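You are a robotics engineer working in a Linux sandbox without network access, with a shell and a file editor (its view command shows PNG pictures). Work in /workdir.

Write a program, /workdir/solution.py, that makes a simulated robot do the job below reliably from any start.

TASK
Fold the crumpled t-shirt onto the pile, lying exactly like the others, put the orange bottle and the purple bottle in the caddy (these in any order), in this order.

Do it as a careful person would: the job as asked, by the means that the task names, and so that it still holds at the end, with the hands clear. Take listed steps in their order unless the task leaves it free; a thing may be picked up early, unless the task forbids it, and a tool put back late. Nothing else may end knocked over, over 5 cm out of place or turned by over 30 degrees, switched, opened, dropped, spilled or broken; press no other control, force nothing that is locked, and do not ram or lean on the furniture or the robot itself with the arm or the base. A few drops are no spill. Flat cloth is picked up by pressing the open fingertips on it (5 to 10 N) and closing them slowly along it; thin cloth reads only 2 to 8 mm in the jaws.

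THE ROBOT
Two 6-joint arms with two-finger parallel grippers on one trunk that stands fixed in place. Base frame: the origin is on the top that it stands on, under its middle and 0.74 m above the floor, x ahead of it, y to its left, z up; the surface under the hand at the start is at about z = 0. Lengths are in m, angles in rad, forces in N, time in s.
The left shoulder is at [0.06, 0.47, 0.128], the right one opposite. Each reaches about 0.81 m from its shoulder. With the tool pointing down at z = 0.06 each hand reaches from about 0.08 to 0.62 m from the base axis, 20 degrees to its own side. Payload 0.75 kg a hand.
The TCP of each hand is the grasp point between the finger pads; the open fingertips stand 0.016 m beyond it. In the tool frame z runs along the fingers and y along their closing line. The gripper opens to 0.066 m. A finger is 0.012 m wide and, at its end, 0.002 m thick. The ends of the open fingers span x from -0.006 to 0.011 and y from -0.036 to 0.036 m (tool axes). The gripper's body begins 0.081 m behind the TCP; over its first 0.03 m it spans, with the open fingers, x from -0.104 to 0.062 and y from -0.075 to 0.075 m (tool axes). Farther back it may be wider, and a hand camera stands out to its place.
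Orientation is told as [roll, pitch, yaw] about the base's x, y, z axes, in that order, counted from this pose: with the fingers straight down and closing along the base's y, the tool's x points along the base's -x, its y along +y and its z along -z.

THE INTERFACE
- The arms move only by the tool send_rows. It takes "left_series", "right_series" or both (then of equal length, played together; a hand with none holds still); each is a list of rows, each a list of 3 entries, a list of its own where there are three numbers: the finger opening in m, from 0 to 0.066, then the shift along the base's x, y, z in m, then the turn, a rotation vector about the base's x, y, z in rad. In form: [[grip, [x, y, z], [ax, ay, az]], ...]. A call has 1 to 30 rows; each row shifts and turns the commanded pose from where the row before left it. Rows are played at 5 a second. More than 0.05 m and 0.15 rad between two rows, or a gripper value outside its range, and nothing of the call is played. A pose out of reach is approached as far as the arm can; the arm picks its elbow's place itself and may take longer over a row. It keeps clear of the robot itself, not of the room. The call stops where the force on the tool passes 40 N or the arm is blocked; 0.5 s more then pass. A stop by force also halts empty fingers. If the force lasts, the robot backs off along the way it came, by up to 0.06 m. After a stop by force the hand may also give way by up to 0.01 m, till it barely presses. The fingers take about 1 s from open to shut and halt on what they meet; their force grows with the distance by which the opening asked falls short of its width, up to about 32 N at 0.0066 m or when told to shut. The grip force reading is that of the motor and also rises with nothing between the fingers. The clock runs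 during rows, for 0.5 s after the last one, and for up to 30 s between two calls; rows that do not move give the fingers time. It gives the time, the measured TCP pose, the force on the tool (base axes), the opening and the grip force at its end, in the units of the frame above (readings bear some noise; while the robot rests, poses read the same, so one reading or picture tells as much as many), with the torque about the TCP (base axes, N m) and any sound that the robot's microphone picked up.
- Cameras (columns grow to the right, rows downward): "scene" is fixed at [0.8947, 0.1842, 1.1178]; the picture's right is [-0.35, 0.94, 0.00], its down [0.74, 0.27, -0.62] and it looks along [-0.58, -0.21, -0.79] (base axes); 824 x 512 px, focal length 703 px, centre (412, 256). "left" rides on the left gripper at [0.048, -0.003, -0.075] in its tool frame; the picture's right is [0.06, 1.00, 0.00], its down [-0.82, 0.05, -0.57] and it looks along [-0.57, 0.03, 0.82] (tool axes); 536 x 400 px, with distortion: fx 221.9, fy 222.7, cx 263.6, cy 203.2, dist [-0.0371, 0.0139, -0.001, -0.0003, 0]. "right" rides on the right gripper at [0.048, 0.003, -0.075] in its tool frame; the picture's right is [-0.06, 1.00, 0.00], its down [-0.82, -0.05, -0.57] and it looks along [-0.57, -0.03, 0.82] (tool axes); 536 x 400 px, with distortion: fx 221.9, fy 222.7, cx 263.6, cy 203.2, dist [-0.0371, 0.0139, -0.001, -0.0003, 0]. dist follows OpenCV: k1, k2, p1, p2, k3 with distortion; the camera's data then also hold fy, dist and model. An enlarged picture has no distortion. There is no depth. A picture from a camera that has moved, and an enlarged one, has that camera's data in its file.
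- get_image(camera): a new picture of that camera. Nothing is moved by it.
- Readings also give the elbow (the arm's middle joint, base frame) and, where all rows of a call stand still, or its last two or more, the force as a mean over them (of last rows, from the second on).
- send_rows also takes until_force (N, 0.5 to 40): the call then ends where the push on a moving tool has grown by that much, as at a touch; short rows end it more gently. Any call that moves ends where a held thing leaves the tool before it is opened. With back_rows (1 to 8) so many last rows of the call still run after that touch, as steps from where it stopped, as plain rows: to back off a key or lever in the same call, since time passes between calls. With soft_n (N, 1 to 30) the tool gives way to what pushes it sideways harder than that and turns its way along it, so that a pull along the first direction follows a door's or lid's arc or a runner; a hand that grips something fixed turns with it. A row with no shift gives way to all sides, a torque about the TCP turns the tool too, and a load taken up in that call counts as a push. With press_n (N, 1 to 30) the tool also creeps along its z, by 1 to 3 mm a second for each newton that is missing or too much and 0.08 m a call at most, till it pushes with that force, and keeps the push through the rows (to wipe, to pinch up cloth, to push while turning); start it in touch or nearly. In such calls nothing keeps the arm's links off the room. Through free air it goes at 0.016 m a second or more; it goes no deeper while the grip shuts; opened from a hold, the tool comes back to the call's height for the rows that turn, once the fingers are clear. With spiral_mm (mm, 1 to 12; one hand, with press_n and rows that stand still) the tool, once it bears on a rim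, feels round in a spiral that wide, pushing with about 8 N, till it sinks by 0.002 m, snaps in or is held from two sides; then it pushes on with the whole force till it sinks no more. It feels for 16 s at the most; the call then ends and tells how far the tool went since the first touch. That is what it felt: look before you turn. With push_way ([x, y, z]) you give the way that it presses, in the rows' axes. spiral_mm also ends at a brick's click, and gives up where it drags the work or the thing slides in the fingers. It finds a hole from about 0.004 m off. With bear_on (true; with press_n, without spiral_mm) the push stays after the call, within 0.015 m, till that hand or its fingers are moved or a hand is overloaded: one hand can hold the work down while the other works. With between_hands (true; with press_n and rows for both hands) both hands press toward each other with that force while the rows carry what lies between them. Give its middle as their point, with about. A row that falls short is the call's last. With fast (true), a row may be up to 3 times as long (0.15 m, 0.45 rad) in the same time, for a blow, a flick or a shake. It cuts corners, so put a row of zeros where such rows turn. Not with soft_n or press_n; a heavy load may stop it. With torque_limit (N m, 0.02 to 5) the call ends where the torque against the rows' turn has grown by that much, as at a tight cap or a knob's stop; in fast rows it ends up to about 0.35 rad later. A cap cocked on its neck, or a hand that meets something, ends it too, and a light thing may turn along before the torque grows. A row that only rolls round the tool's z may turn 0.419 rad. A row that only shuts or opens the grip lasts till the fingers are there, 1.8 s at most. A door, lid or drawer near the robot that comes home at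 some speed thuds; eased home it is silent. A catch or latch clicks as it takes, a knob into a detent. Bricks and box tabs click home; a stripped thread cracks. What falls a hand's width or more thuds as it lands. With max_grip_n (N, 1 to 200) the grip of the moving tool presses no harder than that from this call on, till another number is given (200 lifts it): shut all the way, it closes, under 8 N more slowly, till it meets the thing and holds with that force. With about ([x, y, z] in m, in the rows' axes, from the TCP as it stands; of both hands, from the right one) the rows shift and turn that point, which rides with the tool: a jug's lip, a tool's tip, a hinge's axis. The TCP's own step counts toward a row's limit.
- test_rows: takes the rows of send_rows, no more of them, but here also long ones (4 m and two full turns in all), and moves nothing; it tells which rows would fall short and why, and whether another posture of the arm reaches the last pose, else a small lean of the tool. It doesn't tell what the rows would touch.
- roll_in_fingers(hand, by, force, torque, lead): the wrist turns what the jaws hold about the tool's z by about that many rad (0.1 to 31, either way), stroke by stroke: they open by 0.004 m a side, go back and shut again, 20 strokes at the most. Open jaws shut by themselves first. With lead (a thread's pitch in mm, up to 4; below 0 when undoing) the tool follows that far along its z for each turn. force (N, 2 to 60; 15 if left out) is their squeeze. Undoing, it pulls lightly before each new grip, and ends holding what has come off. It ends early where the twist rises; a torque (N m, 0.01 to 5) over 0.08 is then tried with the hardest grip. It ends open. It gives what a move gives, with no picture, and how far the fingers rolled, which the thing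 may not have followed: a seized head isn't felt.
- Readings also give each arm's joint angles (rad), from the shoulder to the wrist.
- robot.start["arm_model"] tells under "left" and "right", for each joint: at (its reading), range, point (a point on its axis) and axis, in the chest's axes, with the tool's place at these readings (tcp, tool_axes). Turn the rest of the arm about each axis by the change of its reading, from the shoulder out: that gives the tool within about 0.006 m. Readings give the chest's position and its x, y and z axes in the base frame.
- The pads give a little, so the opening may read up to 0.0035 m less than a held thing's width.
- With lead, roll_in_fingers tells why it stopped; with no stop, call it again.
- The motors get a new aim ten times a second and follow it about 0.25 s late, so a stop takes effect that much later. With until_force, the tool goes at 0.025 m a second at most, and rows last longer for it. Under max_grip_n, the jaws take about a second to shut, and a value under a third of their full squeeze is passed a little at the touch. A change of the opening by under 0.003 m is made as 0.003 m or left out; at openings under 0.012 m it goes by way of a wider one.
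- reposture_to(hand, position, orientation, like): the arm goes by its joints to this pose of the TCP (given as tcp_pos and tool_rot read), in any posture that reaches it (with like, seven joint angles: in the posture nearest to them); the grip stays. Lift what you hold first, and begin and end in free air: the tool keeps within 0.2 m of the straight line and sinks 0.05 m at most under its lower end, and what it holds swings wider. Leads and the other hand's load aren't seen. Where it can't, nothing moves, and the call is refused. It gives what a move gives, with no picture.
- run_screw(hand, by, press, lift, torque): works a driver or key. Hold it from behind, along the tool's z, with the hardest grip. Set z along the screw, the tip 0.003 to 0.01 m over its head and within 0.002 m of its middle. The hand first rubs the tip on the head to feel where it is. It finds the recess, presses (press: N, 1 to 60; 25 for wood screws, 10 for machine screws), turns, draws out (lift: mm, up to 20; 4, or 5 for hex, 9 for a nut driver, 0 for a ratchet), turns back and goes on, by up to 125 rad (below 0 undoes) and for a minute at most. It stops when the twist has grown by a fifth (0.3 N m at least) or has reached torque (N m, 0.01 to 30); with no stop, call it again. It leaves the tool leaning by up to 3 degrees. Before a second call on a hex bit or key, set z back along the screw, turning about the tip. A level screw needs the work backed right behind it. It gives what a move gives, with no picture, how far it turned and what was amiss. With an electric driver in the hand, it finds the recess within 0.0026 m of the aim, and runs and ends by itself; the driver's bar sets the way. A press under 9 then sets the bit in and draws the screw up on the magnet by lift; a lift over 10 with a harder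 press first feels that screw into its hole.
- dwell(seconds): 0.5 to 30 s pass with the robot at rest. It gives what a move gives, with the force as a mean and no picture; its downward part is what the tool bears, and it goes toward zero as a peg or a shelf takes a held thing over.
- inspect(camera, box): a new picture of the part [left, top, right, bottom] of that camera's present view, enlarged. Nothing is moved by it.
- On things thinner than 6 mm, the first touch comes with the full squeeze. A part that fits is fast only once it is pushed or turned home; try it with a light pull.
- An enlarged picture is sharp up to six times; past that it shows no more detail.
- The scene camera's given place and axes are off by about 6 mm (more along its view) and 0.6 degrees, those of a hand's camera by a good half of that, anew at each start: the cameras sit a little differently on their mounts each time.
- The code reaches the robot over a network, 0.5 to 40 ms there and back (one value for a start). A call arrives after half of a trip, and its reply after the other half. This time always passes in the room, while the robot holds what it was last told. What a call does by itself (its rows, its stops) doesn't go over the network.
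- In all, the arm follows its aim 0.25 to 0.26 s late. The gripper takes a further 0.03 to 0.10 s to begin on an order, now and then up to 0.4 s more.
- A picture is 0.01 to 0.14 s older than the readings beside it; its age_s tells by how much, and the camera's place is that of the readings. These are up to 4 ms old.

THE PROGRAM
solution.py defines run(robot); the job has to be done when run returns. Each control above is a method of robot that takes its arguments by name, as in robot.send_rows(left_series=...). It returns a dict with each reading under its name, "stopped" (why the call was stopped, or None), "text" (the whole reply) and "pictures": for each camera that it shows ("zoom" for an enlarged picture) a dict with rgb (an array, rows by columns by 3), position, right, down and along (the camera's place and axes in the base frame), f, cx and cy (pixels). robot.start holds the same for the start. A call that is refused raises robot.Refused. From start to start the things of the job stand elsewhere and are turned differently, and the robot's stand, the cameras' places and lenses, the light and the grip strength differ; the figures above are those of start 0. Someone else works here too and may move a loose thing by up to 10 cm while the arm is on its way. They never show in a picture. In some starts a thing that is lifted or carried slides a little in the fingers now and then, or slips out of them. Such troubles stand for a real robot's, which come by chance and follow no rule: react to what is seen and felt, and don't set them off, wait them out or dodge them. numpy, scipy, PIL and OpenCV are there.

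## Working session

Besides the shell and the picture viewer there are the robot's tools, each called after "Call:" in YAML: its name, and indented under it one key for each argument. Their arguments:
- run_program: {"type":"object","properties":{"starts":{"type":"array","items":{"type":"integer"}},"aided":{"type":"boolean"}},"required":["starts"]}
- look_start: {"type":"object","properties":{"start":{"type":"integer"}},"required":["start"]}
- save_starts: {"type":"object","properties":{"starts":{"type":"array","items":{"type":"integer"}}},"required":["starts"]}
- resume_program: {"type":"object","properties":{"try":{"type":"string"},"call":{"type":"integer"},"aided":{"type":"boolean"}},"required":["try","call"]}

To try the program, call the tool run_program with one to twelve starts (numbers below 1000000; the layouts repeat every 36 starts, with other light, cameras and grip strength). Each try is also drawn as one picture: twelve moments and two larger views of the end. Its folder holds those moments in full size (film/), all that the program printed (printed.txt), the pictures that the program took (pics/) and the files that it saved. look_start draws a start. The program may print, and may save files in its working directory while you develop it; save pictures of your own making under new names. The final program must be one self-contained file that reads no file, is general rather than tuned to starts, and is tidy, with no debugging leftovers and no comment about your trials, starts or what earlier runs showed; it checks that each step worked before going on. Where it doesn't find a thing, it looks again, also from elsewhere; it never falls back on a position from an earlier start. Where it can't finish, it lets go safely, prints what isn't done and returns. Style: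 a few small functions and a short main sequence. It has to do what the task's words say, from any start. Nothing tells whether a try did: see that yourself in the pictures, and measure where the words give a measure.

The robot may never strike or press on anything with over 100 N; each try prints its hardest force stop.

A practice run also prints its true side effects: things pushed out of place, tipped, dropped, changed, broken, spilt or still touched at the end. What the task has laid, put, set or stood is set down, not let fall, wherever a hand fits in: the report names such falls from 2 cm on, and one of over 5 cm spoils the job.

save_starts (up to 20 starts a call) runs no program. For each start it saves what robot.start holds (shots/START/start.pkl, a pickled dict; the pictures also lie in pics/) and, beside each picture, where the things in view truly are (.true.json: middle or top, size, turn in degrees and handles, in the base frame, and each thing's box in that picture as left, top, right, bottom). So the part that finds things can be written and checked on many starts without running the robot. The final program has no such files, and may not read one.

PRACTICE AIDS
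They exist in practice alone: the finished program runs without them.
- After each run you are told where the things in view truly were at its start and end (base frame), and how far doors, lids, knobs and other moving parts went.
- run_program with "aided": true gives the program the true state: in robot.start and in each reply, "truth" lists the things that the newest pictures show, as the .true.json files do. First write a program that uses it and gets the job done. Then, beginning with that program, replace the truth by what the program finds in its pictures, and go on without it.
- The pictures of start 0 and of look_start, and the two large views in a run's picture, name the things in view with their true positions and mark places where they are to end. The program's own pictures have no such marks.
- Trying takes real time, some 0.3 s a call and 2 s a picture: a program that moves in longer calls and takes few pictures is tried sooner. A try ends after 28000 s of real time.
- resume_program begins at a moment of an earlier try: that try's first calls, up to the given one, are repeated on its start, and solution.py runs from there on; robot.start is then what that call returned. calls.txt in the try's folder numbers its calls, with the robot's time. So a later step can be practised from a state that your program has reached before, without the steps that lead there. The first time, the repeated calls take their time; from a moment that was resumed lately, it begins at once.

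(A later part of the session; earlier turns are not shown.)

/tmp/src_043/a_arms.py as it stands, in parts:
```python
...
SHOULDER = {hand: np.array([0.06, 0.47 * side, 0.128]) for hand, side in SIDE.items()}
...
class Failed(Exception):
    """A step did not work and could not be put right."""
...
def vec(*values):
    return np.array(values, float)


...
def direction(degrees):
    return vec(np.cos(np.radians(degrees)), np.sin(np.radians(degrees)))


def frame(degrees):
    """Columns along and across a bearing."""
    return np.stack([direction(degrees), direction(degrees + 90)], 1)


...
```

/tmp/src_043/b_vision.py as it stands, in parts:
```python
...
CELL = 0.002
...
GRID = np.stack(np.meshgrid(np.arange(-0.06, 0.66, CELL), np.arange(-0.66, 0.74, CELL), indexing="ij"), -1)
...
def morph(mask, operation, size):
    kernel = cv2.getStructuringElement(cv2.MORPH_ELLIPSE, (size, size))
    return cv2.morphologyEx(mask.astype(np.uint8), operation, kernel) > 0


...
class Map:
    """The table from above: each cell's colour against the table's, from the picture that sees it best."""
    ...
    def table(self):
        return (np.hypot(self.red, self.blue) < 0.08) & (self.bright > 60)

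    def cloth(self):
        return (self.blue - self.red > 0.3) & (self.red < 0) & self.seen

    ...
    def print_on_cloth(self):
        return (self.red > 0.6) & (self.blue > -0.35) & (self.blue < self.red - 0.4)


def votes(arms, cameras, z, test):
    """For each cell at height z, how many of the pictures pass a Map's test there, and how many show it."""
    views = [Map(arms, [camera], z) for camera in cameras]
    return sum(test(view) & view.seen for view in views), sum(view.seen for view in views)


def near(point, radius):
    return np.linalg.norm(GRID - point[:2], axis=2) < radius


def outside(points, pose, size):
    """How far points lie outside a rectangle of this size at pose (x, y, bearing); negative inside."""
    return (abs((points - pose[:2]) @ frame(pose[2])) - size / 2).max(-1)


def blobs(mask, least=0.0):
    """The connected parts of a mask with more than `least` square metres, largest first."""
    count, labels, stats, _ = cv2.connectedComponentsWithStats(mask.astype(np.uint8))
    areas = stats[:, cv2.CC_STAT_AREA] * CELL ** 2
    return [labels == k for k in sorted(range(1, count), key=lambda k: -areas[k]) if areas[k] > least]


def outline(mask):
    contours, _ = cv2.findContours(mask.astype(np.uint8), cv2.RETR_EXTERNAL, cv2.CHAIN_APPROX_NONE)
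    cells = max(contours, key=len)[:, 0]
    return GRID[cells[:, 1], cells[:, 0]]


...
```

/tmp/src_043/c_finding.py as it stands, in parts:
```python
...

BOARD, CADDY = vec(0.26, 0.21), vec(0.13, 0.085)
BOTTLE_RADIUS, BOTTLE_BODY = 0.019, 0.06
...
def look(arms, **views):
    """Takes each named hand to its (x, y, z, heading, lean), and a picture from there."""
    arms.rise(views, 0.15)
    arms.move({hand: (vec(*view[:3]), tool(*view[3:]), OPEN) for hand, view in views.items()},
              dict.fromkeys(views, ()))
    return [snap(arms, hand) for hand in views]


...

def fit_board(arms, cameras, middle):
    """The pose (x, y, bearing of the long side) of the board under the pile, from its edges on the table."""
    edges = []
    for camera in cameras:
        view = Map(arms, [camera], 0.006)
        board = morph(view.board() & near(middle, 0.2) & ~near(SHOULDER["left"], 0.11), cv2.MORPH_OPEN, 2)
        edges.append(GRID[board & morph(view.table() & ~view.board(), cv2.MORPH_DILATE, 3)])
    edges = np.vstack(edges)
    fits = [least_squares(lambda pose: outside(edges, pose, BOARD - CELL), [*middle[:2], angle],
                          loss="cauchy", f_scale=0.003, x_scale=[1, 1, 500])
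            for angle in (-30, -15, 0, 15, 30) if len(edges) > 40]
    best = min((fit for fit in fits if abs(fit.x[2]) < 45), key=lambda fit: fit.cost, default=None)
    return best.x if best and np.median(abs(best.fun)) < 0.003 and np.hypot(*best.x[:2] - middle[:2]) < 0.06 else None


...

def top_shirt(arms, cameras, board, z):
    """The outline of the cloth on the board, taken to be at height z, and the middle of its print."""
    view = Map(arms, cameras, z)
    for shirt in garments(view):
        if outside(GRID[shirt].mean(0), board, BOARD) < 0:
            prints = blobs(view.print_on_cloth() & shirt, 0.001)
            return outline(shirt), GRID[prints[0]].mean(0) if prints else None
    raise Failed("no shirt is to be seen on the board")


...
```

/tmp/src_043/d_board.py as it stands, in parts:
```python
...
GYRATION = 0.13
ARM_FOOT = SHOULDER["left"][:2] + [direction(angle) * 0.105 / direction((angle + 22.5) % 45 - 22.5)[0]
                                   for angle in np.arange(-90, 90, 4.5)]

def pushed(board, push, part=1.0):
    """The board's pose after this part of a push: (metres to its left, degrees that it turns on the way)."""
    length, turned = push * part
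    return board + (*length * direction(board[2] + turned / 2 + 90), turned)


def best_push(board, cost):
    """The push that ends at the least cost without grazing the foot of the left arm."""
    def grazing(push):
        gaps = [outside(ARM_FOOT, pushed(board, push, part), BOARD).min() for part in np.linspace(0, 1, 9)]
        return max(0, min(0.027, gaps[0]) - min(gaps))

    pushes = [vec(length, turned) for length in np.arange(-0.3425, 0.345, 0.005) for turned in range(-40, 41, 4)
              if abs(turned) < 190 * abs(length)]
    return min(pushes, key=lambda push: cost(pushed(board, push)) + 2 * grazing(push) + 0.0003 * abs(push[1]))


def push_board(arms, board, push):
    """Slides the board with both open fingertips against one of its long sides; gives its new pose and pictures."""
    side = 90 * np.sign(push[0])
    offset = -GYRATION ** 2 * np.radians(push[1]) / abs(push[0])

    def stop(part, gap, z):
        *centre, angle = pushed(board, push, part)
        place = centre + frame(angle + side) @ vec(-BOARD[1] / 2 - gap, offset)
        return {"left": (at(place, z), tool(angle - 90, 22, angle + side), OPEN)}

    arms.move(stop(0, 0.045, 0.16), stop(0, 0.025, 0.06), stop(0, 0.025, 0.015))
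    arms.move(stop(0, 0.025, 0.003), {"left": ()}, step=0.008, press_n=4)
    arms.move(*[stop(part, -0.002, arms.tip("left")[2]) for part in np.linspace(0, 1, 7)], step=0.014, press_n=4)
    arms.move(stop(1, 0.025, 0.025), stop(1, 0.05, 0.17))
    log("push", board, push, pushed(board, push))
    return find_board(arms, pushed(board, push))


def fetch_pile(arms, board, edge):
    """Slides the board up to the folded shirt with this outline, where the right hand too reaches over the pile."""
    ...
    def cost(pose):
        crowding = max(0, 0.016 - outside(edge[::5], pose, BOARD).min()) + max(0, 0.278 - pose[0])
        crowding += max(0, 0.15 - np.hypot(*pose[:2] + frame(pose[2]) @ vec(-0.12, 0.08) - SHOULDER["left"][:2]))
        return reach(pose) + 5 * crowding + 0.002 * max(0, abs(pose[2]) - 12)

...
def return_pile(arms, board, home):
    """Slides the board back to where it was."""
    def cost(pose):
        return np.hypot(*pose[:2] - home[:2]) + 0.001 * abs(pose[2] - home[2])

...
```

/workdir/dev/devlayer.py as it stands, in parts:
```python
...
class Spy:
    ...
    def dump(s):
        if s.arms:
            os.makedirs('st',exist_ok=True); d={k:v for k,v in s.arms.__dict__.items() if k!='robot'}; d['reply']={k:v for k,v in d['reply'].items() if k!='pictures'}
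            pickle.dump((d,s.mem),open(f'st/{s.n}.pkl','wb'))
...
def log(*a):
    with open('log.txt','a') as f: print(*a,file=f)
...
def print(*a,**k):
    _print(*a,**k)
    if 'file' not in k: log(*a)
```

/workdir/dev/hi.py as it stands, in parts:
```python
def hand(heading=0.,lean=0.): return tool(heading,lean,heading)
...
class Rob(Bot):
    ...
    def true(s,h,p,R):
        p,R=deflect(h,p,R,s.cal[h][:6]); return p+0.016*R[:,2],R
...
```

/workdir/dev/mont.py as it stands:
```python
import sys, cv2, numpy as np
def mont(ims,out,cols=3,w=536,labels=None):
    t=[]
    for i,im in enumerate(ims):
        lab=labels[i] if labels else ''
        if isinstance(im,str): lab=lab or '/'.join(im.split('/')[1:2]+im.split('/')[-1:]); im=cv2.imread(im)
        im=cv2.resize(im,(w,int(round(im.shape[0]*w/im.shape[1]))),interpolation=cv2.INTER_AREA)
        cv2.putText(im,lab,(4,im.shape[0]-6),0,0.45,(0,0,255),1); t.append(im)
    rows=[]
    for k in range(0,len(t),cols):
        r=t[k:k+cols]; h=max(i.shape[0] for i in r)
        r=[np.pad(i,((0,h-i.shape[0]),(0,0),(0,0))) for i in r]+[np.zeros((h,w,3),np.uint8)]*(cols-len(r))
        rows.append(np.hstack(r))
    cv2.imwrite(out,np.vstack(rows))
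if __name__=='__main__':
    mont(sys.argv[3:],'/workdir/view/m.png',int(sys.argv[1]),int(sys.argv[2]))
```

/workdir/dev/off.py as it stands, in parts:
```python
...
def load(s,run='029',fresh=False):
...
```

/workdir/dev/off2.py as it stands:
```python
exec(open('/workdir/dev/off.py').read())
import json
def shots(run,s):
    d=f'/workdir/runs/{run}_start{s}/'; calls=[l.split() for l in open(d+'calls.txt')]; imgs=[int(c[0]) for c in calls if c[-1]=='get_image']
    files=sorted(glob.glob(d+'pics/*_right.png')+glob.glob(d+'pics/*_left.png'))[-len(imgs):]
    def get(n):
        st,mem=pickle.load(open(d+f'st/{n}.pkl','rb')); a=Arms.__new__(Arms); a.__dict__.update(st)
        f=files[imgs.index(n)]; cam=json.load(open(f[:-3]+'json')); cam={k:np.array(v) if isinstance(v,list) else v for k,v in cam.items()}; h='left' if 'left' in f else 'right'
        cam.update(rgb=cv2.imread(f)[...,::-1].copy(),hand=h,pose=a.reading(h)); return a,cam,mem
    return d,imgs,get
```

```bash
cd /workdir; python3 dev/mont.py 4 480 runs/047_start74/top*.png runs/047_start74/pics/*zoom*.png; cut -c1-170 runs/047_start74/log.txt | grep -v 'look'
```

```text
fold right {'right': array([ 0.397, -0.154]), 'left': array([ 0.147, -0.123])} {'right': array([ 0.4  , -0.027,  0.026]), 'left': array([ 0.149, -0.022,  0.015])}
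[75] fold_side.pinch:837 t=108.4 w=6 | l [ 146 -121   11] F[-2  7  0] g0.0354 | r [ 397 -153   21] F[1 0 2] g0.0363 
[76] fold_side.pinch:838 t=109.6 w=22 | l [ 147 -125    4] F[ 1 -8  7] g0.0356 | r [ 397 -154    5] F[0 2 3] g0.0363 
[77] fold_side.pinch:839 t=112.1 w=63 | l [ 149 -126    3] F[ 1 -6 10] g0.0022 | r [ 397 -152    4] F[1 0 9] g0.0033 
[78] run.fold_side:1218 t=115.7 w=103 | l [148 -20  12] F[ 1 -7  1] g0.0022 | r [401 -32  31] F[1 2 3] g0.0031 
   truth own [[0.089, -0.019, 0.017], [0.089, 0.173, 0.002], [0.417, 0.259, 0.014], [0.411, -0.058, 0.014]] neck [0.506, 0.02, 0.002] top 0.053 corners [[0.495, -0.064, 0
[80] run.fold_side:1224 t=116.9 w=114 | l [149 -21  12] F[ 1 -6 -2] g0.0161 | r [400 -27  25] F[2 0 3] g0.0161 
[81] run.fold_side:1225 t=118.8 w=127 | l [150  12  37] F[ 1 -6 -1] g0.0405 | r [399  20  40] F[-5 -6 -1] g0.0605 
[82] run.fold_side:1227 t=120.0 w=142 | l [151  39 121] F[ 0  0 -2] g0.0405 | r [403  35 137] F[-6 -7 -2] g0.0605 
   truth [[0.091, -0.009, 0.013], [0.089, 0.173, 0.002], [0.417, 0.259, 0.014], [0.417, -0.044, 0.02]] neck [0.506, 0.02, 0.002] top 0.056 corners [[0.502, -0.058, 0.007]
fold left {'left': array([0.408, 0.252]), 'right': array([0.152, 0.163])} {'left': array([0.398, 0.004, 0.026]), 'right': array([0.148, 0.089, 0.015])}
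[90] fold_side.pinch:837 t=129.6 w=170 | l [408 251  21] F[1 0 1] g0.0363 | r [154 161  14] F[-1 -6  0] g0.0354 
[91] fold_side.pinch:838 t=130.7 w=181 | l [410 252   4] F[ 1 -1  2] g0.0363 | r [154 167  10] F[1 5 9] g0.0354 
[92] fold_side.pinch:839 t=132.9 w=209 | l [410 249   2] F[-1 -1  8] g0.0026 | r [154 167   5] F[2 8 9] g0.0018 
[93] run.fold_side:1218 t=137.2 w=274 | l [398  12  25] F[-6  6  0] g0.0026 | r [144  87  10] F[2 9 2] g0.0018 
   truth own [[0.082, 0.005, 0.013], [0.078, 0.097, 0.02], [0.407, 0.018, 0.034], [0.413, -0.033, 0.018]] neck [0.501, 0.033, 0.002] top 0.053 corners [[0.497, -0.046, 0.
[95] run.fold_side:1224 t=138.3 w=292 | l [397   2  26] F[-5  7  0] g0.0156 | r [148  87   9] F[ 2 12 -1] g0.0156 
[96] run.fold_side:1225 t=140.3 w=317 | l [394 -45  45] F[-6  7 -1] g0.0601 | r [147  56  38] F[2 9 0] g0.04 
[97] run.fold_side:1227 t=141.7 w=331 | l [397 -59 123] F[-1  2 -3] g0.0601 | r [148  32 123] F[ 0 -1 -4] g0.04 
   truth [[0.083, 0.007, 0.013], [0.08, 0.1, 0.02], [0.399, -0.009, 0.041], [0.415, -0.038, 0.012]] neck [0.501, 0.033, 0.002] top 0.048 corners [[0.497, 0.11, 0.01], [0.
```

View /workdir/view/m.png

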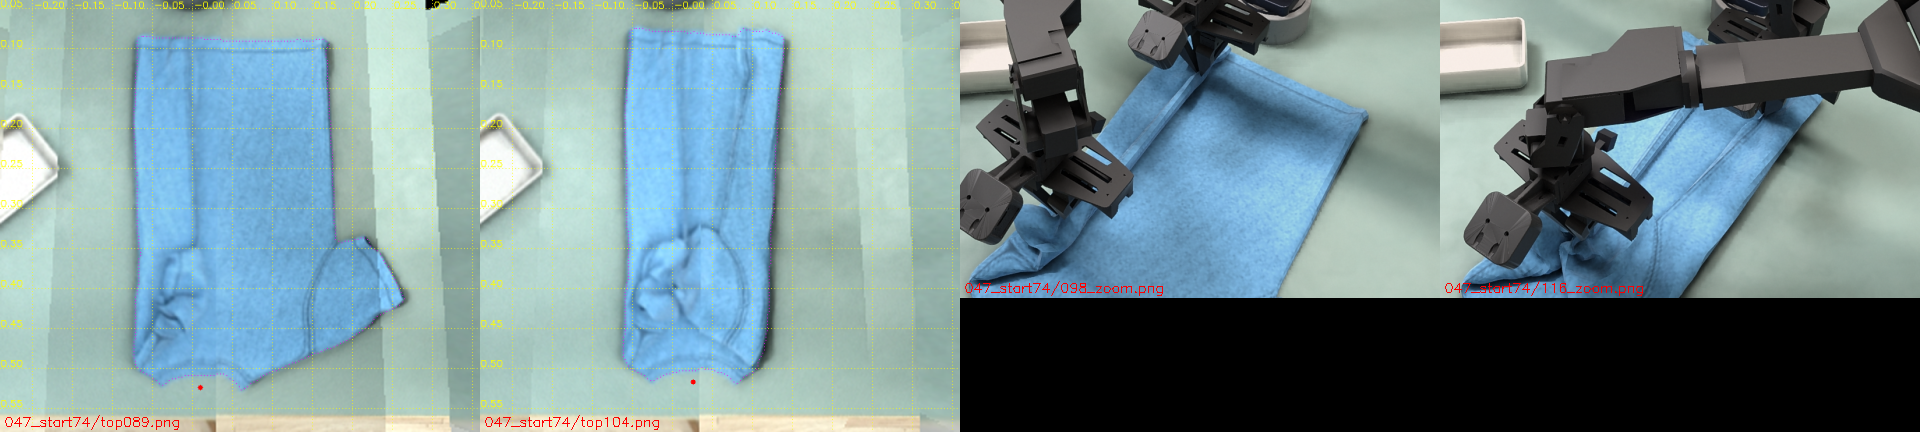

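```bash
cd /workdir; grep -n 'push' runs/043_start92/log.txt | cut -c1-190; grep -n 'push' runs/043_start105/log.txt | cut -c1-190 | head -12; ls runs/043_start92/pics | grep png | sed -n '45,80p' | tr '\n' ' '; cat dev/off.py
```

```text
121:[152] fetch_pile.push_board:611 t=216.6 w=2170 | l [308 555  15] F[1 0 2] g0.0656 
122:[153] fetch_pile.push_board:612 t=217.8 w=2173 | l [308 554   2] F[-4  2 22] g0.0652 
123:[154] fetch_pile.push_board:613 t=222.3 w=2185 | l [251 356  12] F[3 0 0] g0.0656 
124:[155] fetch_pile.push_board:614 t=223.8 w=2189 | l [251 397 166] F[ 1  0 -2] g0.0656 
125:push [  0.301   0.422 -14.975] [-0.177 16.   ] [0.279 0.246 1.025]
164:[199] return_pile.push_board:611 t=302.2 w=3360 | l [264 183  47] F[-1 -2 -1] g0.0657 {'stopped': 'stopped in row 18 (left hand): the force on the tool passed its limit at 40 N (the read
121:[152] fetch_pile.push_board:611 t=222.8 w=2204 | l [341 649  20] F[1 0 2] g0.0658 
122:[153] fetch_pile.push_board:612 t=224.1 w=2206 | l [342 645   5] F[-6  2 27] g0.0659 
123:[154] fetch_pile.push_board:613 t=228.9 w=2218 | l [363 396   5] F[ 1  2 -1] g0.0658 
124:[155] fetch_pile.push_board:614 t=230.4 w=2221 | l [380 439 165] F[ 2  0 -3] g0.0658 
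125:push [0.328 0.512 5.366] [ -0.212 -20.   ] [  0.311   0.3   -14.634]
162:[195] return_pile.push_board:611 t=313.7 w=3526 | l [336 188  17] F[ 0 -1  2] g0.0659 
163:[196] return_pile.push_board:612 t=314.8 w=3544 | l [340 186  12] F[-4  2 23] g0.0654 
164:[197] return_pile.push_board:613 t=319.4 w=3626 | l [357 404  12] F[ 5 -2 -1] g0.0659 
165:[198] return_pile.push_board:614 t=320.9 w=3652 | l [367 364 167] F[ 0  1 -2] g0.0659 
166:push [ 0.332  0.318 -4.992] [ 0.193 12.   ] [0.328 0.511 7.008]
172:[207] return_pile.push_board:611 t=333.7 w=3803 | l [282 347  16] F[ 1 -1  2] g0.0659 
173:[208] return_pile.push_board:612 t=334.9 w=3815 | l [282 347   4] F[-2 -1 25] g0.0659 
142_right.png 155_left.png 156_right.png 158_left.png 159_right.png 168_left.png 169_right.png 171_left.png 172_right.png 176_left.png 178_left.png 185_left.png 187_left.png 189_left.png 191_left.png 206_left.png 209_left.png 223_left.png 225_left.png 229_left.png 231_left.png 238_right.png 241_right.png 243_right.png 245_right.png 251_right.png 258_right.png 260_right.png 262_right.png 264_right.png 266_right.png 268_right.png 270_right.png 273_right.png 279_right.png 285_right.png import glob,sys,os,pickle,time
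exec(''.join(open(f).read() for f in sorted(glob.glob('/workdir/src/*.py')))+open('/workdir/dev/devlayer.py').read())
sys.path.insert(0,'/workdir/dev'); from mont import mont
STARTS=[0,2,3,6,7,9,10,19,21,25,29,31]
class A: pass
def load(s,run='029',fresh=False):
    cams,truths=pickle.load(open(f'/workdir/runs/{run}_start{s}/views.pkl','rb')); a=A(); f=f'/tmp/cal{run}_{s}.pkl'
    if os.path.exists(f) and not fresh: a.errors,a.lens=pickle.load(open(f,'rb'))
    else:
        free={h:clear_of_fingers([c for c in cams if c['hand']==h]) for h in SIDE}
        t=time.time(); a.errors=calibrate(cams,free); print(s,'cal time',round(time.time()-t,1))
        a.lens={h:dict(free=free[h]) for h in SIDE}
        for h in SIDE: a.lens[h]['tint']=table_tint(a,[c for c in cams if c['hand']==h])
        pickle.dump((a.errors,a.lens),open(f,'wb'))
    T={}
    for t in truths:
        for x in t: T.setdefault(x['name'],x)
    return a,cams,T
```

```bash
cd /workdir; ls runs/043_start77/pics | grep png | tail -32 | tr '\n' ' '; d=runs/043_start92/pics; e=runs/043_start77/pics; python3 dev/mont.py 4 480 $d/176_left.png $d/178_left.png $d/185_left.png $d/187_left.png $d/189_left.png $d/191_left.png $(ls $e/*_left.png | tail -6)
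```

```text
185_left.png 187_left.png 203_left.png 205_left.png 207_left.png 209_left.png 211_left.png 213_left.png 218_left.png 221_left.png 223_left.png 225_left.png 227_left.png 229_left.png 234_right.png 236_right.png 239_right.png 241_right.png 247_right.png 254_right.png 256_right.png 258_right.png 260_right.png 262_right.png 264_right.png 267_right.png 269_right.png 275_right.png 281_right.png 284_right.png 286_right.png 288_right.png 
```

View /workdir/view/m.png

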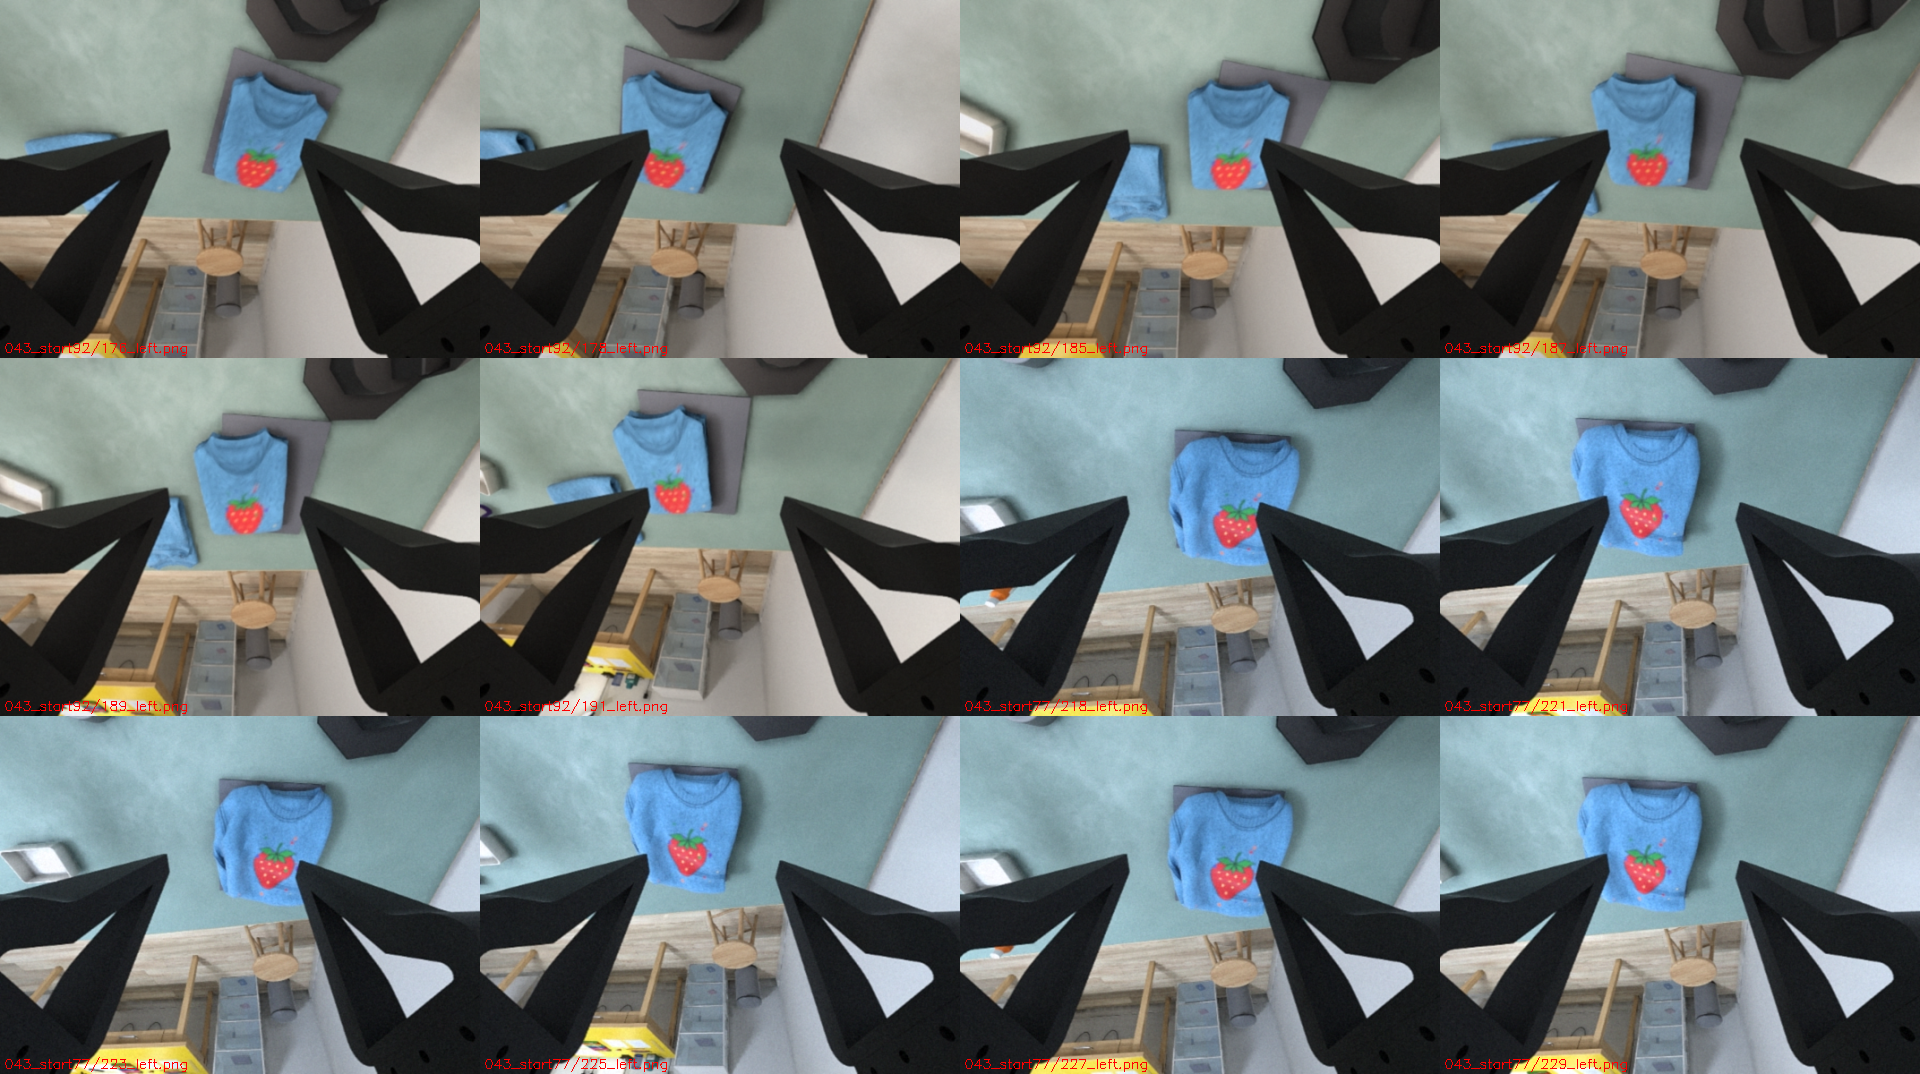

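```bash
cd /workdir; ls shots | tr '\n' ' '; cat > /tmp/b.py <<'EOF'
exec(open('/workdir/dev/off2.py').read())
B={}
for f in glob.glob('/workdir/shots/*/pics/*scene*.true.json')+glob.glob('/workdir/shots/*/*scene*.true.json'):
    s=int(f.split('/')[3]); t=json.load(open(f)); t=t if isinstance(t,list) else t.get('things',t)
    for x in t:
        if x['name']=='shirt board': B[s%36]=vec(*x['centre'][:2],x['yaw']%180-90)
pickle.dump(B,open('/tmp/boards.pkl','wb'))
for s in sorted(B): print(s,B[s],round(outside(ARM_FOOT,B[s],BOARD).min(),3),end=' | ')
EOF
python3 /tmp/b.py; grep -h -A0 '^push\|^back\|^> lay ' runs/043_start{6,72,79,81,86,97,101}/log.txt | cut -c1-100
```

```text
0 1 10 11 12 13 14 15 16 17 18 19 2 20 21 22 23 24 25 26 27 28 29 3 30 31 32 33 34 35 36 37 4 5 6 7 72 73 8 9 1 [  0.345   0.495 -11.   ] 0.034 | 4 [  0.32    0.428 -13.   ] 0.021 | 5 [  0.374   0.462 -25.   ] 0.044 | 8 [  0.352   0.492 -21.   ] 0.023 | 12 [0.329 0.49  2.   ] 0.033 | 14 [  0.33    0.421 -19.   ] 0.028 | 20 [  0.301   0.421 -15.   ] 0.003 | 23 [ 0.341  0.427 15.   ] 0.02 | 27 [ 0.363  0.511 17.   ] 0.059 | push [  0.387   0.531 -14.945] [-0.252 -8.   ] [  0.305   0.292 -22.945]
--
> lay 0.23000000381469693 [  0.301   0.293 -24.088] [-0.11  -0.093  0.11   0.093] [0.072 0.001]
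--
push [  0.309   0.289 -24.995] [ 0.253 12.   ] [  0.391   0.527 -12.995]
--
back [  0.395   0.532 -13.228] [  0.387   0.531 -14.945]
--
push [ 0.358  0.557 -0.811] [ -0.212 -12.   ] [  0.333   0.346 -12.811]
--
push [  0.329   0.35  -14.341] [-0.002  0.   ] [  0.328   0.347 -14.341]
--
push [  0.328   0.347 -14.379] [0.003 0.   ] [  0.329   0.349 -14.379]
--
push [0.36  0.544 8.94 ] [ -0.262 -40.   ] [  0.31    0.286 -31.06 ]
--
> lay 0.2319999685287472 [  0.307   0.293 -32.161] [-0.112 -0.093  0.112  0.093] [0.072 0.002]
--
push [  0.315   0.288 -32.603] [ 0.258 40.   ] [0.371 0.539 7.397]
--
back [0.373 0.547 8.822] [0.36  0.544 8.94 ]
--
push [  0.307   0.421 -10.356] [-0.157  0.   ] [  0.279   0.266 -10.356]
--
> lay 0.22899997615814177 [  0.277   0.274 -12.928] [-0.111 -0.093  0.111  0.093] [0.072 0.002]
--
push [  0.281   0.273 -13.219] [0.148 0.   ] [  0.315   0.417 -13.219]
--
back [  0.317   0.425 -12.981] [  0.307   0.421 -10.356]
--
push [  0.336   0.416 -19.399] [-0.147  8.   ] [  0.297   0.274 -11.399]
--
> lay 0.22900000047683683 [  0.291   0.272 -13.516] [-0.111 -0.093  0.111  0.093] [0.072 0.002]
--
push [  0.302   0.269 -14.437] [0.153 0.   ] [  0.34    0.417 -14.437]
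--
back [  0.344   0.421 -15.079] [  0.336   0.416 -19.399]
--
push [0.301 0.535 7.363] [ -0.272 -20.   ] [  0.289   0.262 -12.637]
--
> lay 0.2039999999999998 [  0.291   0.277 -14.493] [-0.112 -0.093  0.112  0.093] [0.072 0.003]
--
push [  0.299   0.275 -15.147] [ 0.258 20.   ] [0.322 0.531 4.853]
--
back [0.324 0.539 5.536] [0.301 0.535 7.363]
--
push [0.293 0.546 6.674] [ -0.277 -16.   ] [ 0.287  0.269 -9.326]
--
> lay 0.2289999666213986 [  0.282   0.272 -11.109] [-0.111 -0.093  0.111  0.093] [0.072 0.002]
--
push [  0.287   0.269 -10.982] [ 0.278 16.   ] [0.302 0.546 5.018]
--
back [0.311 0.552 3.151] [0.293 0.546 6.674]
```

```bash
cd /workdir; cat > /tmp/b.py <<'EOF'
exec(open('/workdir/dev/off2.py').read())
import re
B={}
for f in glob.glob('/workdir/shots/*/pics/*.true.json')+glob.glob('/workdir/shots/*/*.true.json'):
    s=int(f.split('/')[3]); t=json.load(open(f)); t=t if isinstance(t,list) else t.get('things',t)
    for x in t:
        if x['name']=='shirt board': B[s%36]=vec(*x['centre'][:2],x['yaw']%180-90)
for f in glob.glob('/workdir/runs/0[34]*/log.txt'):
    s=int(re.search(r'start(\d+)',f).group(1))%36
    for l in open(f):
        if l.startswith('push ['):
            v=vec(*l[6:l.index(']')].split())
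            if v[1]>0.38: B.setdefault(s,v)
            break
for f in glob.glob('/workdir/runs/*/views.pkl'):
    s=int(re.search(r'start(\d+)',f).group(1))%36
    if s in B: continue
    for t in pickle.load(open(f,'rb'))[1]:
        for x in t or ():
            if x['name']=='shirt board': B[s]=vec(*x['centre'][:2],x['yaw']%180-90)
pickle.dump(B,open('/tmp/boards.pkl','wb'))
for s in sorted(B): print(s,B[s],round(outside(ARM_FOOT,B[s],BOARD).min(),3),end=' | ')
d,imgs,get=shots('043',77); print(imgs)
EOF
python3 /tmp/b.py; grep -n "^push\|^> lay" runs/043_start77/log.txt | cut -c1-100
```

```text
0 [ 0.357  0.554 -0.507] 0.061 | 1 [  0.345   0.495 -11.   ] 0.034 | 2 [0.319 0.51  9.196] 0.021 | 3 [ 0.328  0.498 21.   ] 0.017 | 4 [  0.32    0.428 -13.   ] 0.021 | 5 [  0.374   0.462 -25.   ] 0.044 | 6 [  0.387   0.531 -14.945] 0.058 | 7 [0.36  0.544 8.94 ] 0.067 | 8 [  0.352   0.492 -21.   ] 0.023 | 9 [  0.307   0.421 -10.356] 0.011 | 10 [0.353 0.513 9.404] 0.055 | 11 [0.389 0.529 2.435] 0.094 | 12 [0.329 0.49  2.   ] 0.033 | 14 [  0.33    0.421 -19.   ] 0.028 | 17 [ 0.332  0.474 16.581] 0.019 | 19 [  0.392   0.518 -16.   ] 0.063 | 20 [  0.301   0.421 -15.   ] 0.003 | 21 [0.328 0.542 3.   ] 0.034 | 23 [ 0.341  0.427 15.   ] 0.02 | 25 [0.301 0.535 7.363] 0.008 | 27 [ 0.363  0.511 17.   ] 0.059 | 29 [0.293 0.546 6.674] 0.001 | 31 [  0.36    0.547 -24.308] 0.026 | 33 [0.33  0.518 5.276] 0.035 | 35 [  0.32    0.561 -11.502] 0.007 | [3, 4, 6, 7, 9, 10, 12, 13, 15, 16, 18, 19, 21, 22, 24, 25, 27, 29, 41, 43, 45, 46, 56, 57, 59, 60, 70, 71, 73, 74, 85, 86, 88, 89, 100, 101, 103, 104, 115, 116, 118, 119, 130, 131, 133, 134, 142, 143, 145, 146, 149, 151, 157, 159, 172, 174, 176, 178, 180, 182, 187, 189, 191, 193, 195, 197, 202, 204, 206, 208, 214, 220, 222, 224, 226, 228, 230,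 232, 234, 240, 246, 248, 250, 252]
125:push [  0.373   0.462 -25.646] [-0.202 16.   ] [ 0.311  0.269 -9.646]
128:> lay 0.2310000114440915 [  0.308   0.27  -10.73 ] [-0.111 -0.093  0.111  0.093] [0.071 0.002]
```

```bash
cd /workdir; python3 dev/mont.py 5 380 runs/043_start72/top*.png; grep -h '^fold\|^flat\|^> {' runs/043_start72/log.txt | cut -c1-330;  cat > /tmp/c.py <<'EOF'
exec(open('/workdir/dev/off2.py').read())
d,imgs,get=shots('043',77)
a,c1,_=get(172); a,c2,_=get(174); cams=[c1,c2]
blue, seen = votes(a, cams, 0.05, lambda view: view.cloth() | view.print_on_cloth())
middles = [GRID[blob].mean(0) for blob in blobs((blue > 0) & (blue == seen), 0.015)]; print(middles)
middle=middles[0]; edges=[]
for camera in cams:
    view = Map(a, [camera], 0.006)
    board = morph(view.board() & near(middle, 0.2) & ~near(SHOULDER["left"], 0.11), cv2.MORPH_OPEN, 2)
    edges.append(GRID[board & morph(view.table() & ~view.board(), cv2.MORPH_DILATE, 3)]); print(len(edges[-1]))
edges=np.vstack(edges)
for angle in (-30,-15,0,15):
    f=least_squares(lambda pose: outside(edges, pose, BOARD - CELL), [*middle[:2], angle],loss="cauchy", f_scale=0.003, x_scale=[1, 1, 500]); print(f.x,f.cost,np.median(abs(f.fun)))
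EOF
python3 /tmp/c.py
```

```text
> {'heap': array([0.291, 0.1  ]), 'pile': array([0.359, 0.57 ]), 'brink': np.float64(0.5640000000000005), 'caddy': array([ 0.242, -0.172, 84.   ]), 'bottles': {'orange': array([ 0.416, -0.19 ]), 'purple': array([ 0.418, -0.322])}, 'lane': np.float64(0.07300000000000045)}
flat? {'left': array([0.2  , 0.292]), 'right': array([0.144, 0.004])} [0.456 0.184] 0.278 0.293
flat? {'left': array([0.082, 0.21 ]), 'right': array([ 0.092, -0.078])} [0.527 0.101] 0.458 0.288
fold left [0.527 0.101] 4.548041797011387 -0.125 0.24328833440044823
fold right [0.523 0.116] 6.542037684898483 -0.125 0.22471525418372384
fold left [0.521 0.11 ] 5.789008400886227 -0.125 0.08862405072161315
fold right [0.521 0.11 ] 5.789008400886227 -0.125 0.0743653396525753
fold left [0.521 0.11 ] 5.789008400886227 -0.39908272464330363 0.14233031356305947
fold right [0.521 0.11 ] 5.789008400886227 -0.4008548389327523 0.12611848498592734
fold left [0.521 0.111] 5.91965301908855 -0.40414261168762355 0.0973009417780684
fold right [0.519 0.107] 5.421554918034008 -0.40931780039696664 0.06322745454139717
[array([0.304, 0.273])]
2
8
[  0.31    0.288 -19.463] 2.0753340264631805e-05 0.001885712835130865
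[ 0.31   0.268 -9.809] 1.9892905653065287e-06 0.00044719922173547255
[  0.281   0.248 -99.809] 1.989290565306425e-06 0.00044719945405152783
[ 0.294  0.32  70.537] 2.075334026503471e-05 0.0018857127425314646
```

View /workdir/view/m.png

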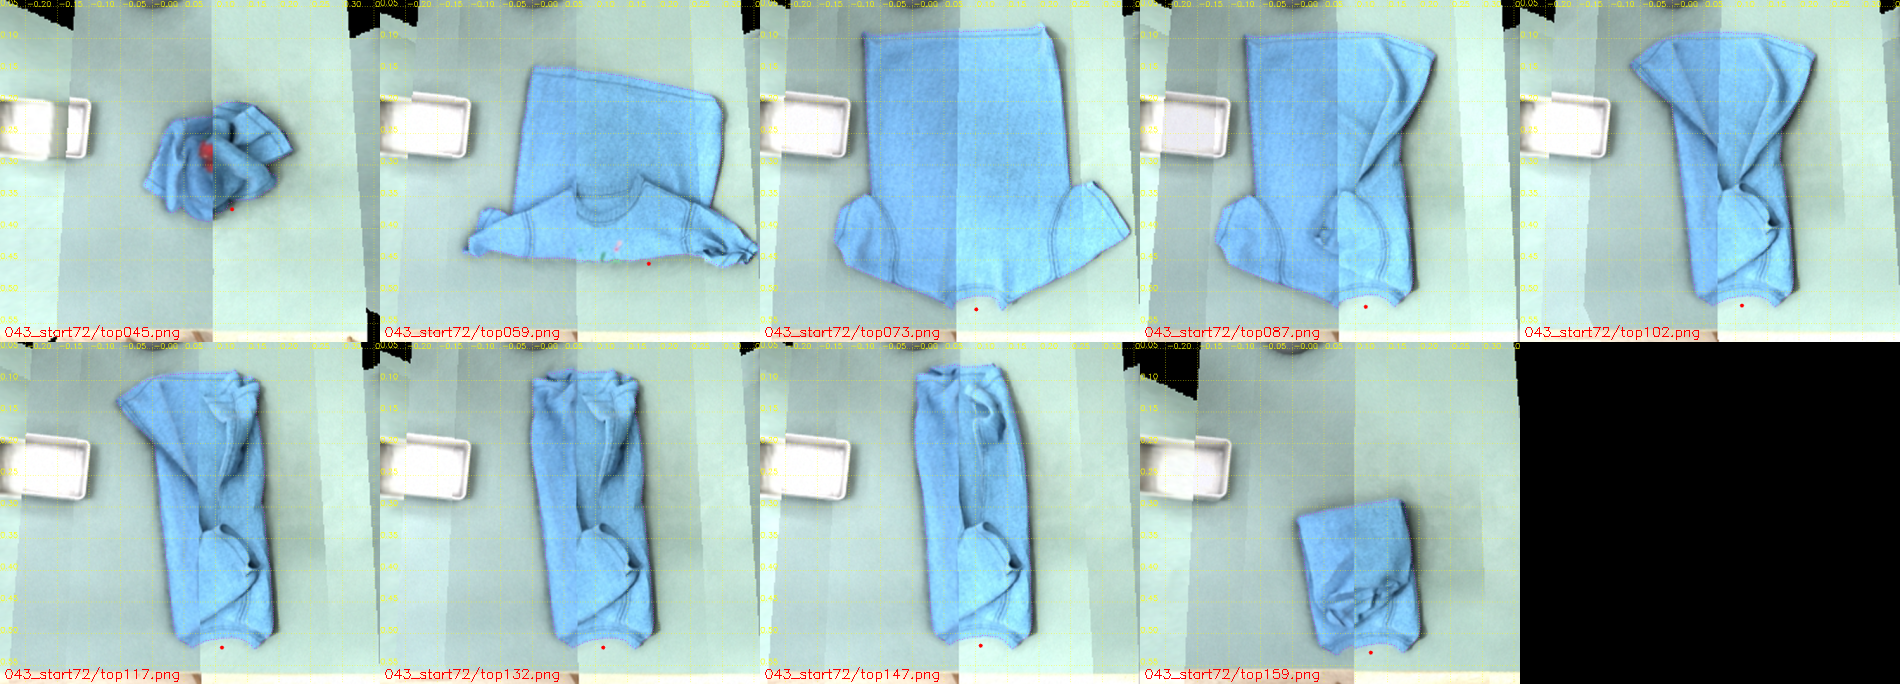

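```bash
cd /workdir; python3 - <<'EOF'
import re
def sub(path, old, new):
    s=open(path).read(); assert s.count(old)==1,(path,old[:50],s.count(old)); open(path,'w').write(s.replace(old,new))
def between(path, a, b, new):
    s=open(path).read(); i=s.index(a); j=s.index(b,i) if b else len(s); open(path,'w').write(s[:i]+new+s[j:])
c='src/c_finding.py'
sub(c,"BOARD, CADDY = vec(0.26, 0.21), vec(0.13, 0.085)","BOARD, FOLDED, CADDY = vec(0.26, 0.21), vec(0.229, 0.189), vec(0.13, 0.085)")
between(c,"def fit_board","def top_shirt",'''def fit_board(arms, cameras, pile):
    """The board's pose (x, y, bearing of its long side), from its edges and the outline of the pile on it."""
    middle, edges = pile.mean(0), []
    for camera in cameras:
        view = Map(arms, [camera], 0.006)
        board = morph(view.board() & near(middle, 0.2) & ~near(SHOULDER["left"], 0.11), cv2.MORPH_OPEN, 2)
        edges.append(GRID[board & morph(view.table() & ~view.board(), cv2.MORPH_DILATE, 3)])

    def gaps(pose):
        return np.r_[outside(np.vstack(edges), pose, BOARD - CELL), 0.3 * outside(pile[::4], pose, FOLDED)]

    fits = [least_squares(gaps, [*middle, angle], bounds=([-1, -1, -48], [1, 1, 48]), loss="cauchy", f_scale=0.003,
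                          x_scale=[1, 1, 500]) for angle in (-30, -15, 0, 15, 30)]
    return min(fits, key=lambda fit: fit.cost).x


def find_board(arms, guess):
    """The board's pose and two pictures of it from above, taken with the left hand."""
    for height in (0.31, 0.36, 0.33):
        cameras = []
        for aside in (-0.075, 0.075):
            place = guess[:2] + frame(guess[2]) @ vec(-0.12, aside)
            cameras += look(arms, left=(max(place[0], 0.17), place[1], height, guess[2], 0))
        blue, seen = votes(arms, cameras, 0.05, lambda view: view.cloth() | view.print_on_cloth())
        piles = [outline(blob) for blob in blobs((blue > 0) & (blue == seen), 0.015)]
        if piles:
            pose = fit_board(arms, cameras, min(piles, key=lambda pile: np.hypot(*pile.mean(0) - guess[:2])))
            if np.hypot(*pose[:2] - guess[:2]) < 0.05:
                return pose, cameras
            guess = pose
    raise Failed("the pile is not to be seen")


''')
d='src/d_board.py'
between(d,"def pushed","def push_board",'''def pushed(board, push, part=1.0):
    """The board's pose after this part of a push: (metres to its left, degrees of turn, degrees of slant)."""
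    length, turned = push[:2] * part
    return board + (*length * direction(board[2] + turned / 2 + 90 + push[2]), turned)


def best_push(board, cost):
    """The push that ends at the least cost without grazing the foot of the left arm."""
    def grazing(push):
        gaps = [outside(ARM_FOOT, pushed(board, push, part), BOARD).min() for part in np.linspace(0, 1, 9)]
        return np.maximum(0, np.minimum(0.027, gaps[0] + 0.15 * abs(push[0]) * np.linspace(0, 1, 9)) - gaps).max()

    pushes = [vec(length, turned, slant) for length in np.arange(-0.3425, 0.345, 0.005)
              for turned in range(-40, 41, 5) if abs(turned) < 190 * abs(length) for slant in (-12, -6, 0, 6, 12)]
    return min(pushes, key=lambda push: cost(pushed(board, push)) + 5 * grazing(push) + 0.0003 * abs(push[1:]).sum())


''')
sub(d,"offset = -GYRATION ** 2 * np.radians(push[1]) / abs(push[0])","offset = -GYRATION ** 2 * np.radians(push[1]) / abs(push[0]) - BOARD[1] / 2 * np.radians(push[2])")
EOF
cat > /tmp/p.py <<'EOF'
exec(open('/workdir/dev/off2.py').read())
B=pickle.load(open('/tmp/boards.pkl','rb'))
def gap(b,p): return round(min(outside(ARM_FOOT, pushed(b,p,t), BOARD).min() for t in np.linspace(0.15,1,20))*1000)
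def push_board(arms,b,p):
    print('   ',p,'gap',gap(b,p),'->',pushed(b,p),'off %.3f'%(-GYRATION ** 2 * np.radians(p[1]) / abs(p[0]) - BOARD[1] / 2 * np.radians(p[2])),end=''); return pushed(b,p),None
def log(*a): pass
y=float(sys.argv[1])
edge=GRID[abs(outside(GRID,vec(0.41,y,0),vec(0.23,0.18)))<0.001]
for s in sorted(B):
    print(s,B[s],end=''); t=time.time()
    try:
        b,_=fetch_pile(None,B[s],edge); return_pile(None,b,B[s])
    except Failed as e: print(e,end='')
    print()
print(time.time()-t)
EOF
python3 /tmp/p.py 0.035 2>&1 | sed 's/  */ /g'
```

```text
0 [ 0.357 0.554 -0.507] [ -0.282 -15. -6. ] gap 28 -> [ 0.289 0.28 -15.507] off 0.027 [ 0.283 15. -6. ] gap 29 -> [ 0.357 0.554 -0.507] off -0.005
1 [ 0.345 0.495 -11. ] [-0.227 0. 0. ] gap 34 -> [ 0.302 0.272 -11. ] off -0.000 [0.228 0. 0. ] gap 34 -> [ 0.345 0.495 -11. ] off -0.000
2 [0.319 0.51 9.196] [ -0.232 -25. 0. ] gap 24 -> [ 0.306 0.278 -15.804] off 0.032 [ 0.233 20. 0. ] gap 33 -> [0.329 0.509 4.196] off -0.025
3 [ 0.328 0.498 21. ] [ -0.222 -35. -6. ] gap 21 -> [ 0.318 0.276 -14. ] off 0.057 [ 0.223 30. -6. ] gap 32 -> [ 0.338 0.497 16. ] off -0.029
4 [ 0.32 0.428 -13. ] [-0.152 0. 12. ] gap 25 -> [ 0.317 0.276 -13. ] off -0.022 [ 0.153 10. 6. ] gap 27 -> [ 0.323 0.428 -3. ] off -0.030
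5 [ 0.374 0.462 -25. ] [-0.212 15. -6. ] gap 23 -> [ 0.289 0.267 -10. ] off -0.010 [ 0.213 -15. -6. ] gap 28 -> [ 0.374 0.462 -25. ] off 0.032
6 [ 0.387 0.531 -14.945] [-0.272 0. -6. ] gap 29 -> [ 0.29 0.277 -14.945] off 0.011 [ 0.273 0. -6. ] gap 33 -> [ 0.387 0.531 -14.945] off 0.011
7 [0.36 0.544 8.94 ] [ -0.277 -20. -12. ] gap 29 -> [ 0.297 0.274 -11.06 ] off 0.043 [ 0.278 20. -12. ] gap 32 -> [0.36 0.544 8.94 ] off 0.001
8 [ 0.352 0.492 -21. ] [-0.227 10. 6. ] gap 28 -> [ 0.312 0.268 -11. ] off -0.024 [0.228 0. 0. ] gap 45 -> [ 0.356 0.491 -11. ] off -0.000
9 [ 0.307 0.421 -10.356] [-0.152 0. 12. ] gap 15 -> [ 0.311 0.269 -10.356] off -0.022 [0.148 0. 6. ] gap 27 -> [ 0.323 0.416 -10.356] off -0.011
10 [0.353 0.513 9.404] [ -0.247 -20. -12. ] gap 30 -> [ 0.299 0.271 -10.596] off 0.046 [ 0.248 20. -12. ] gap 32 -> [0.353 0.513 9.404] off -0.002
11 [0.389 0.529 2.435] [ -0.267 -15. -12. ] gap 45 -> [ 0.311 0.273 -12.565] off 0.039 [ 0.268 15. -12. ] gap 50 -> [0.389 0.529 2.435] off 0.005
12 [0.329 0.49 2. ] [ -0.217 -15. 0. ] gap 34 -> [ 0.308 0.274 -13. ] off 0.020 [ 0.218 15. 0. ] gap 33 -> [0.329 0.49 2. ] off -0.020
14 [ 0.33 0.421 -19. ] [-0.142 0. 0. ] gap 28 -> [ 0.284 0.286 -19. ] off -0.000 [0.143 0. 0. ] gap 28 -> [ 0.33 0.421 -19. ] off -0.000
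17 [ 0.332 0.474 16.581] [ -0.197 -30. -6. ] gap 23 -> [ 0.317 0.277 -13.419] off 0.056 [ 0.198 20. 0. ] gap 28 -> [0.329 0.474 6.581] off -0.030
19 [ 0.392 0.518 -16. ] [-0.257 0. -6. ] gap 36 -> [ 0.296 0.279 -16. ] off 0.011 [ 0.258 0. -6. ] gap 40 -> [ 0.392 0.518 -16. ] off 0.011
20 [ 0.301 0.421 -15. ] [-0.142 0. 12. ] gap 7 -> [ 0.294 0.279 -15. ] off -0.022 [0.138 0. 0. ] gap 32 -> [ 0.329 0.412 -15. ] off -0.000
21 [0.328 0.542 3. ] [ -0.272 -15. 0. ] gap 32 -> [ 0.307 0.27 -12. ] off 0.016 [ 0.273 15. 0. ] gap 32 -> [0.328 0.542 3. ] off -0.016
23 [ 0.341 0.427 15. ] [ -0.157 -25. -12. ] gap 25 -> [ 0.315 0.272 -10. ] off 0.069 [ 0.158 15. -6. ] gap 35 -> [0.338 0.427 5. ] off -0.017
25 [0.301 0.535 7.363] [ -0.262 -20. 6. ] gap 12 -> [ 0.316 0.273 -12.637] off 0.011 [ 0.263 20. 0. ] gap 35 -> [0.328 0.535 7.363] off -0.022
27 [ 0.363 0.511 17. ] [ -0.237 -30. -12. ] gap 56 -> [ 0.322 0.277 -13. ] off 0.059 [ 0.238 30. -12. ] gap 56 -> [ 0.363 0.511 17. ] off -0.015
29 [0.293 0.546 6.674] [ -0.282 -15. 6. ] gap 5 -> [ 0.318 0.265 -8.326] off 0.005 [ 0.283 15. 0. ] gap 30 -> [0.323 0.547 6.674] off -0.016
31 [ 0.36 0.547 -24.308] [-0.277 15. 12. ] gap 21 -> [ 0.337 0.27 -9.308] off -0.038 [ 0.278 -5. 6. ] gap 38 -> [ 0.365 0.547 -14.308] off -0.006
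33 [0.33 0.518 5.276] [ -0.242 -20. 0. ] gap 36 -> [ 0.31 0.276 -14.724] off 0.024 [ 0.243 20. 0. ] gap 35 -> [0.33 0.518 5.276] off -0.024
35 [ 0.32 0.561 -11.502] [-0.297 5. 12. ] gap 8 -> [ 0.336 0.264 -6.502] off -0.027 [0.298 5. 6. ] gap 27 -> [ 0.325 0.561 -1.502] off -0.016
4.109117031097412
```

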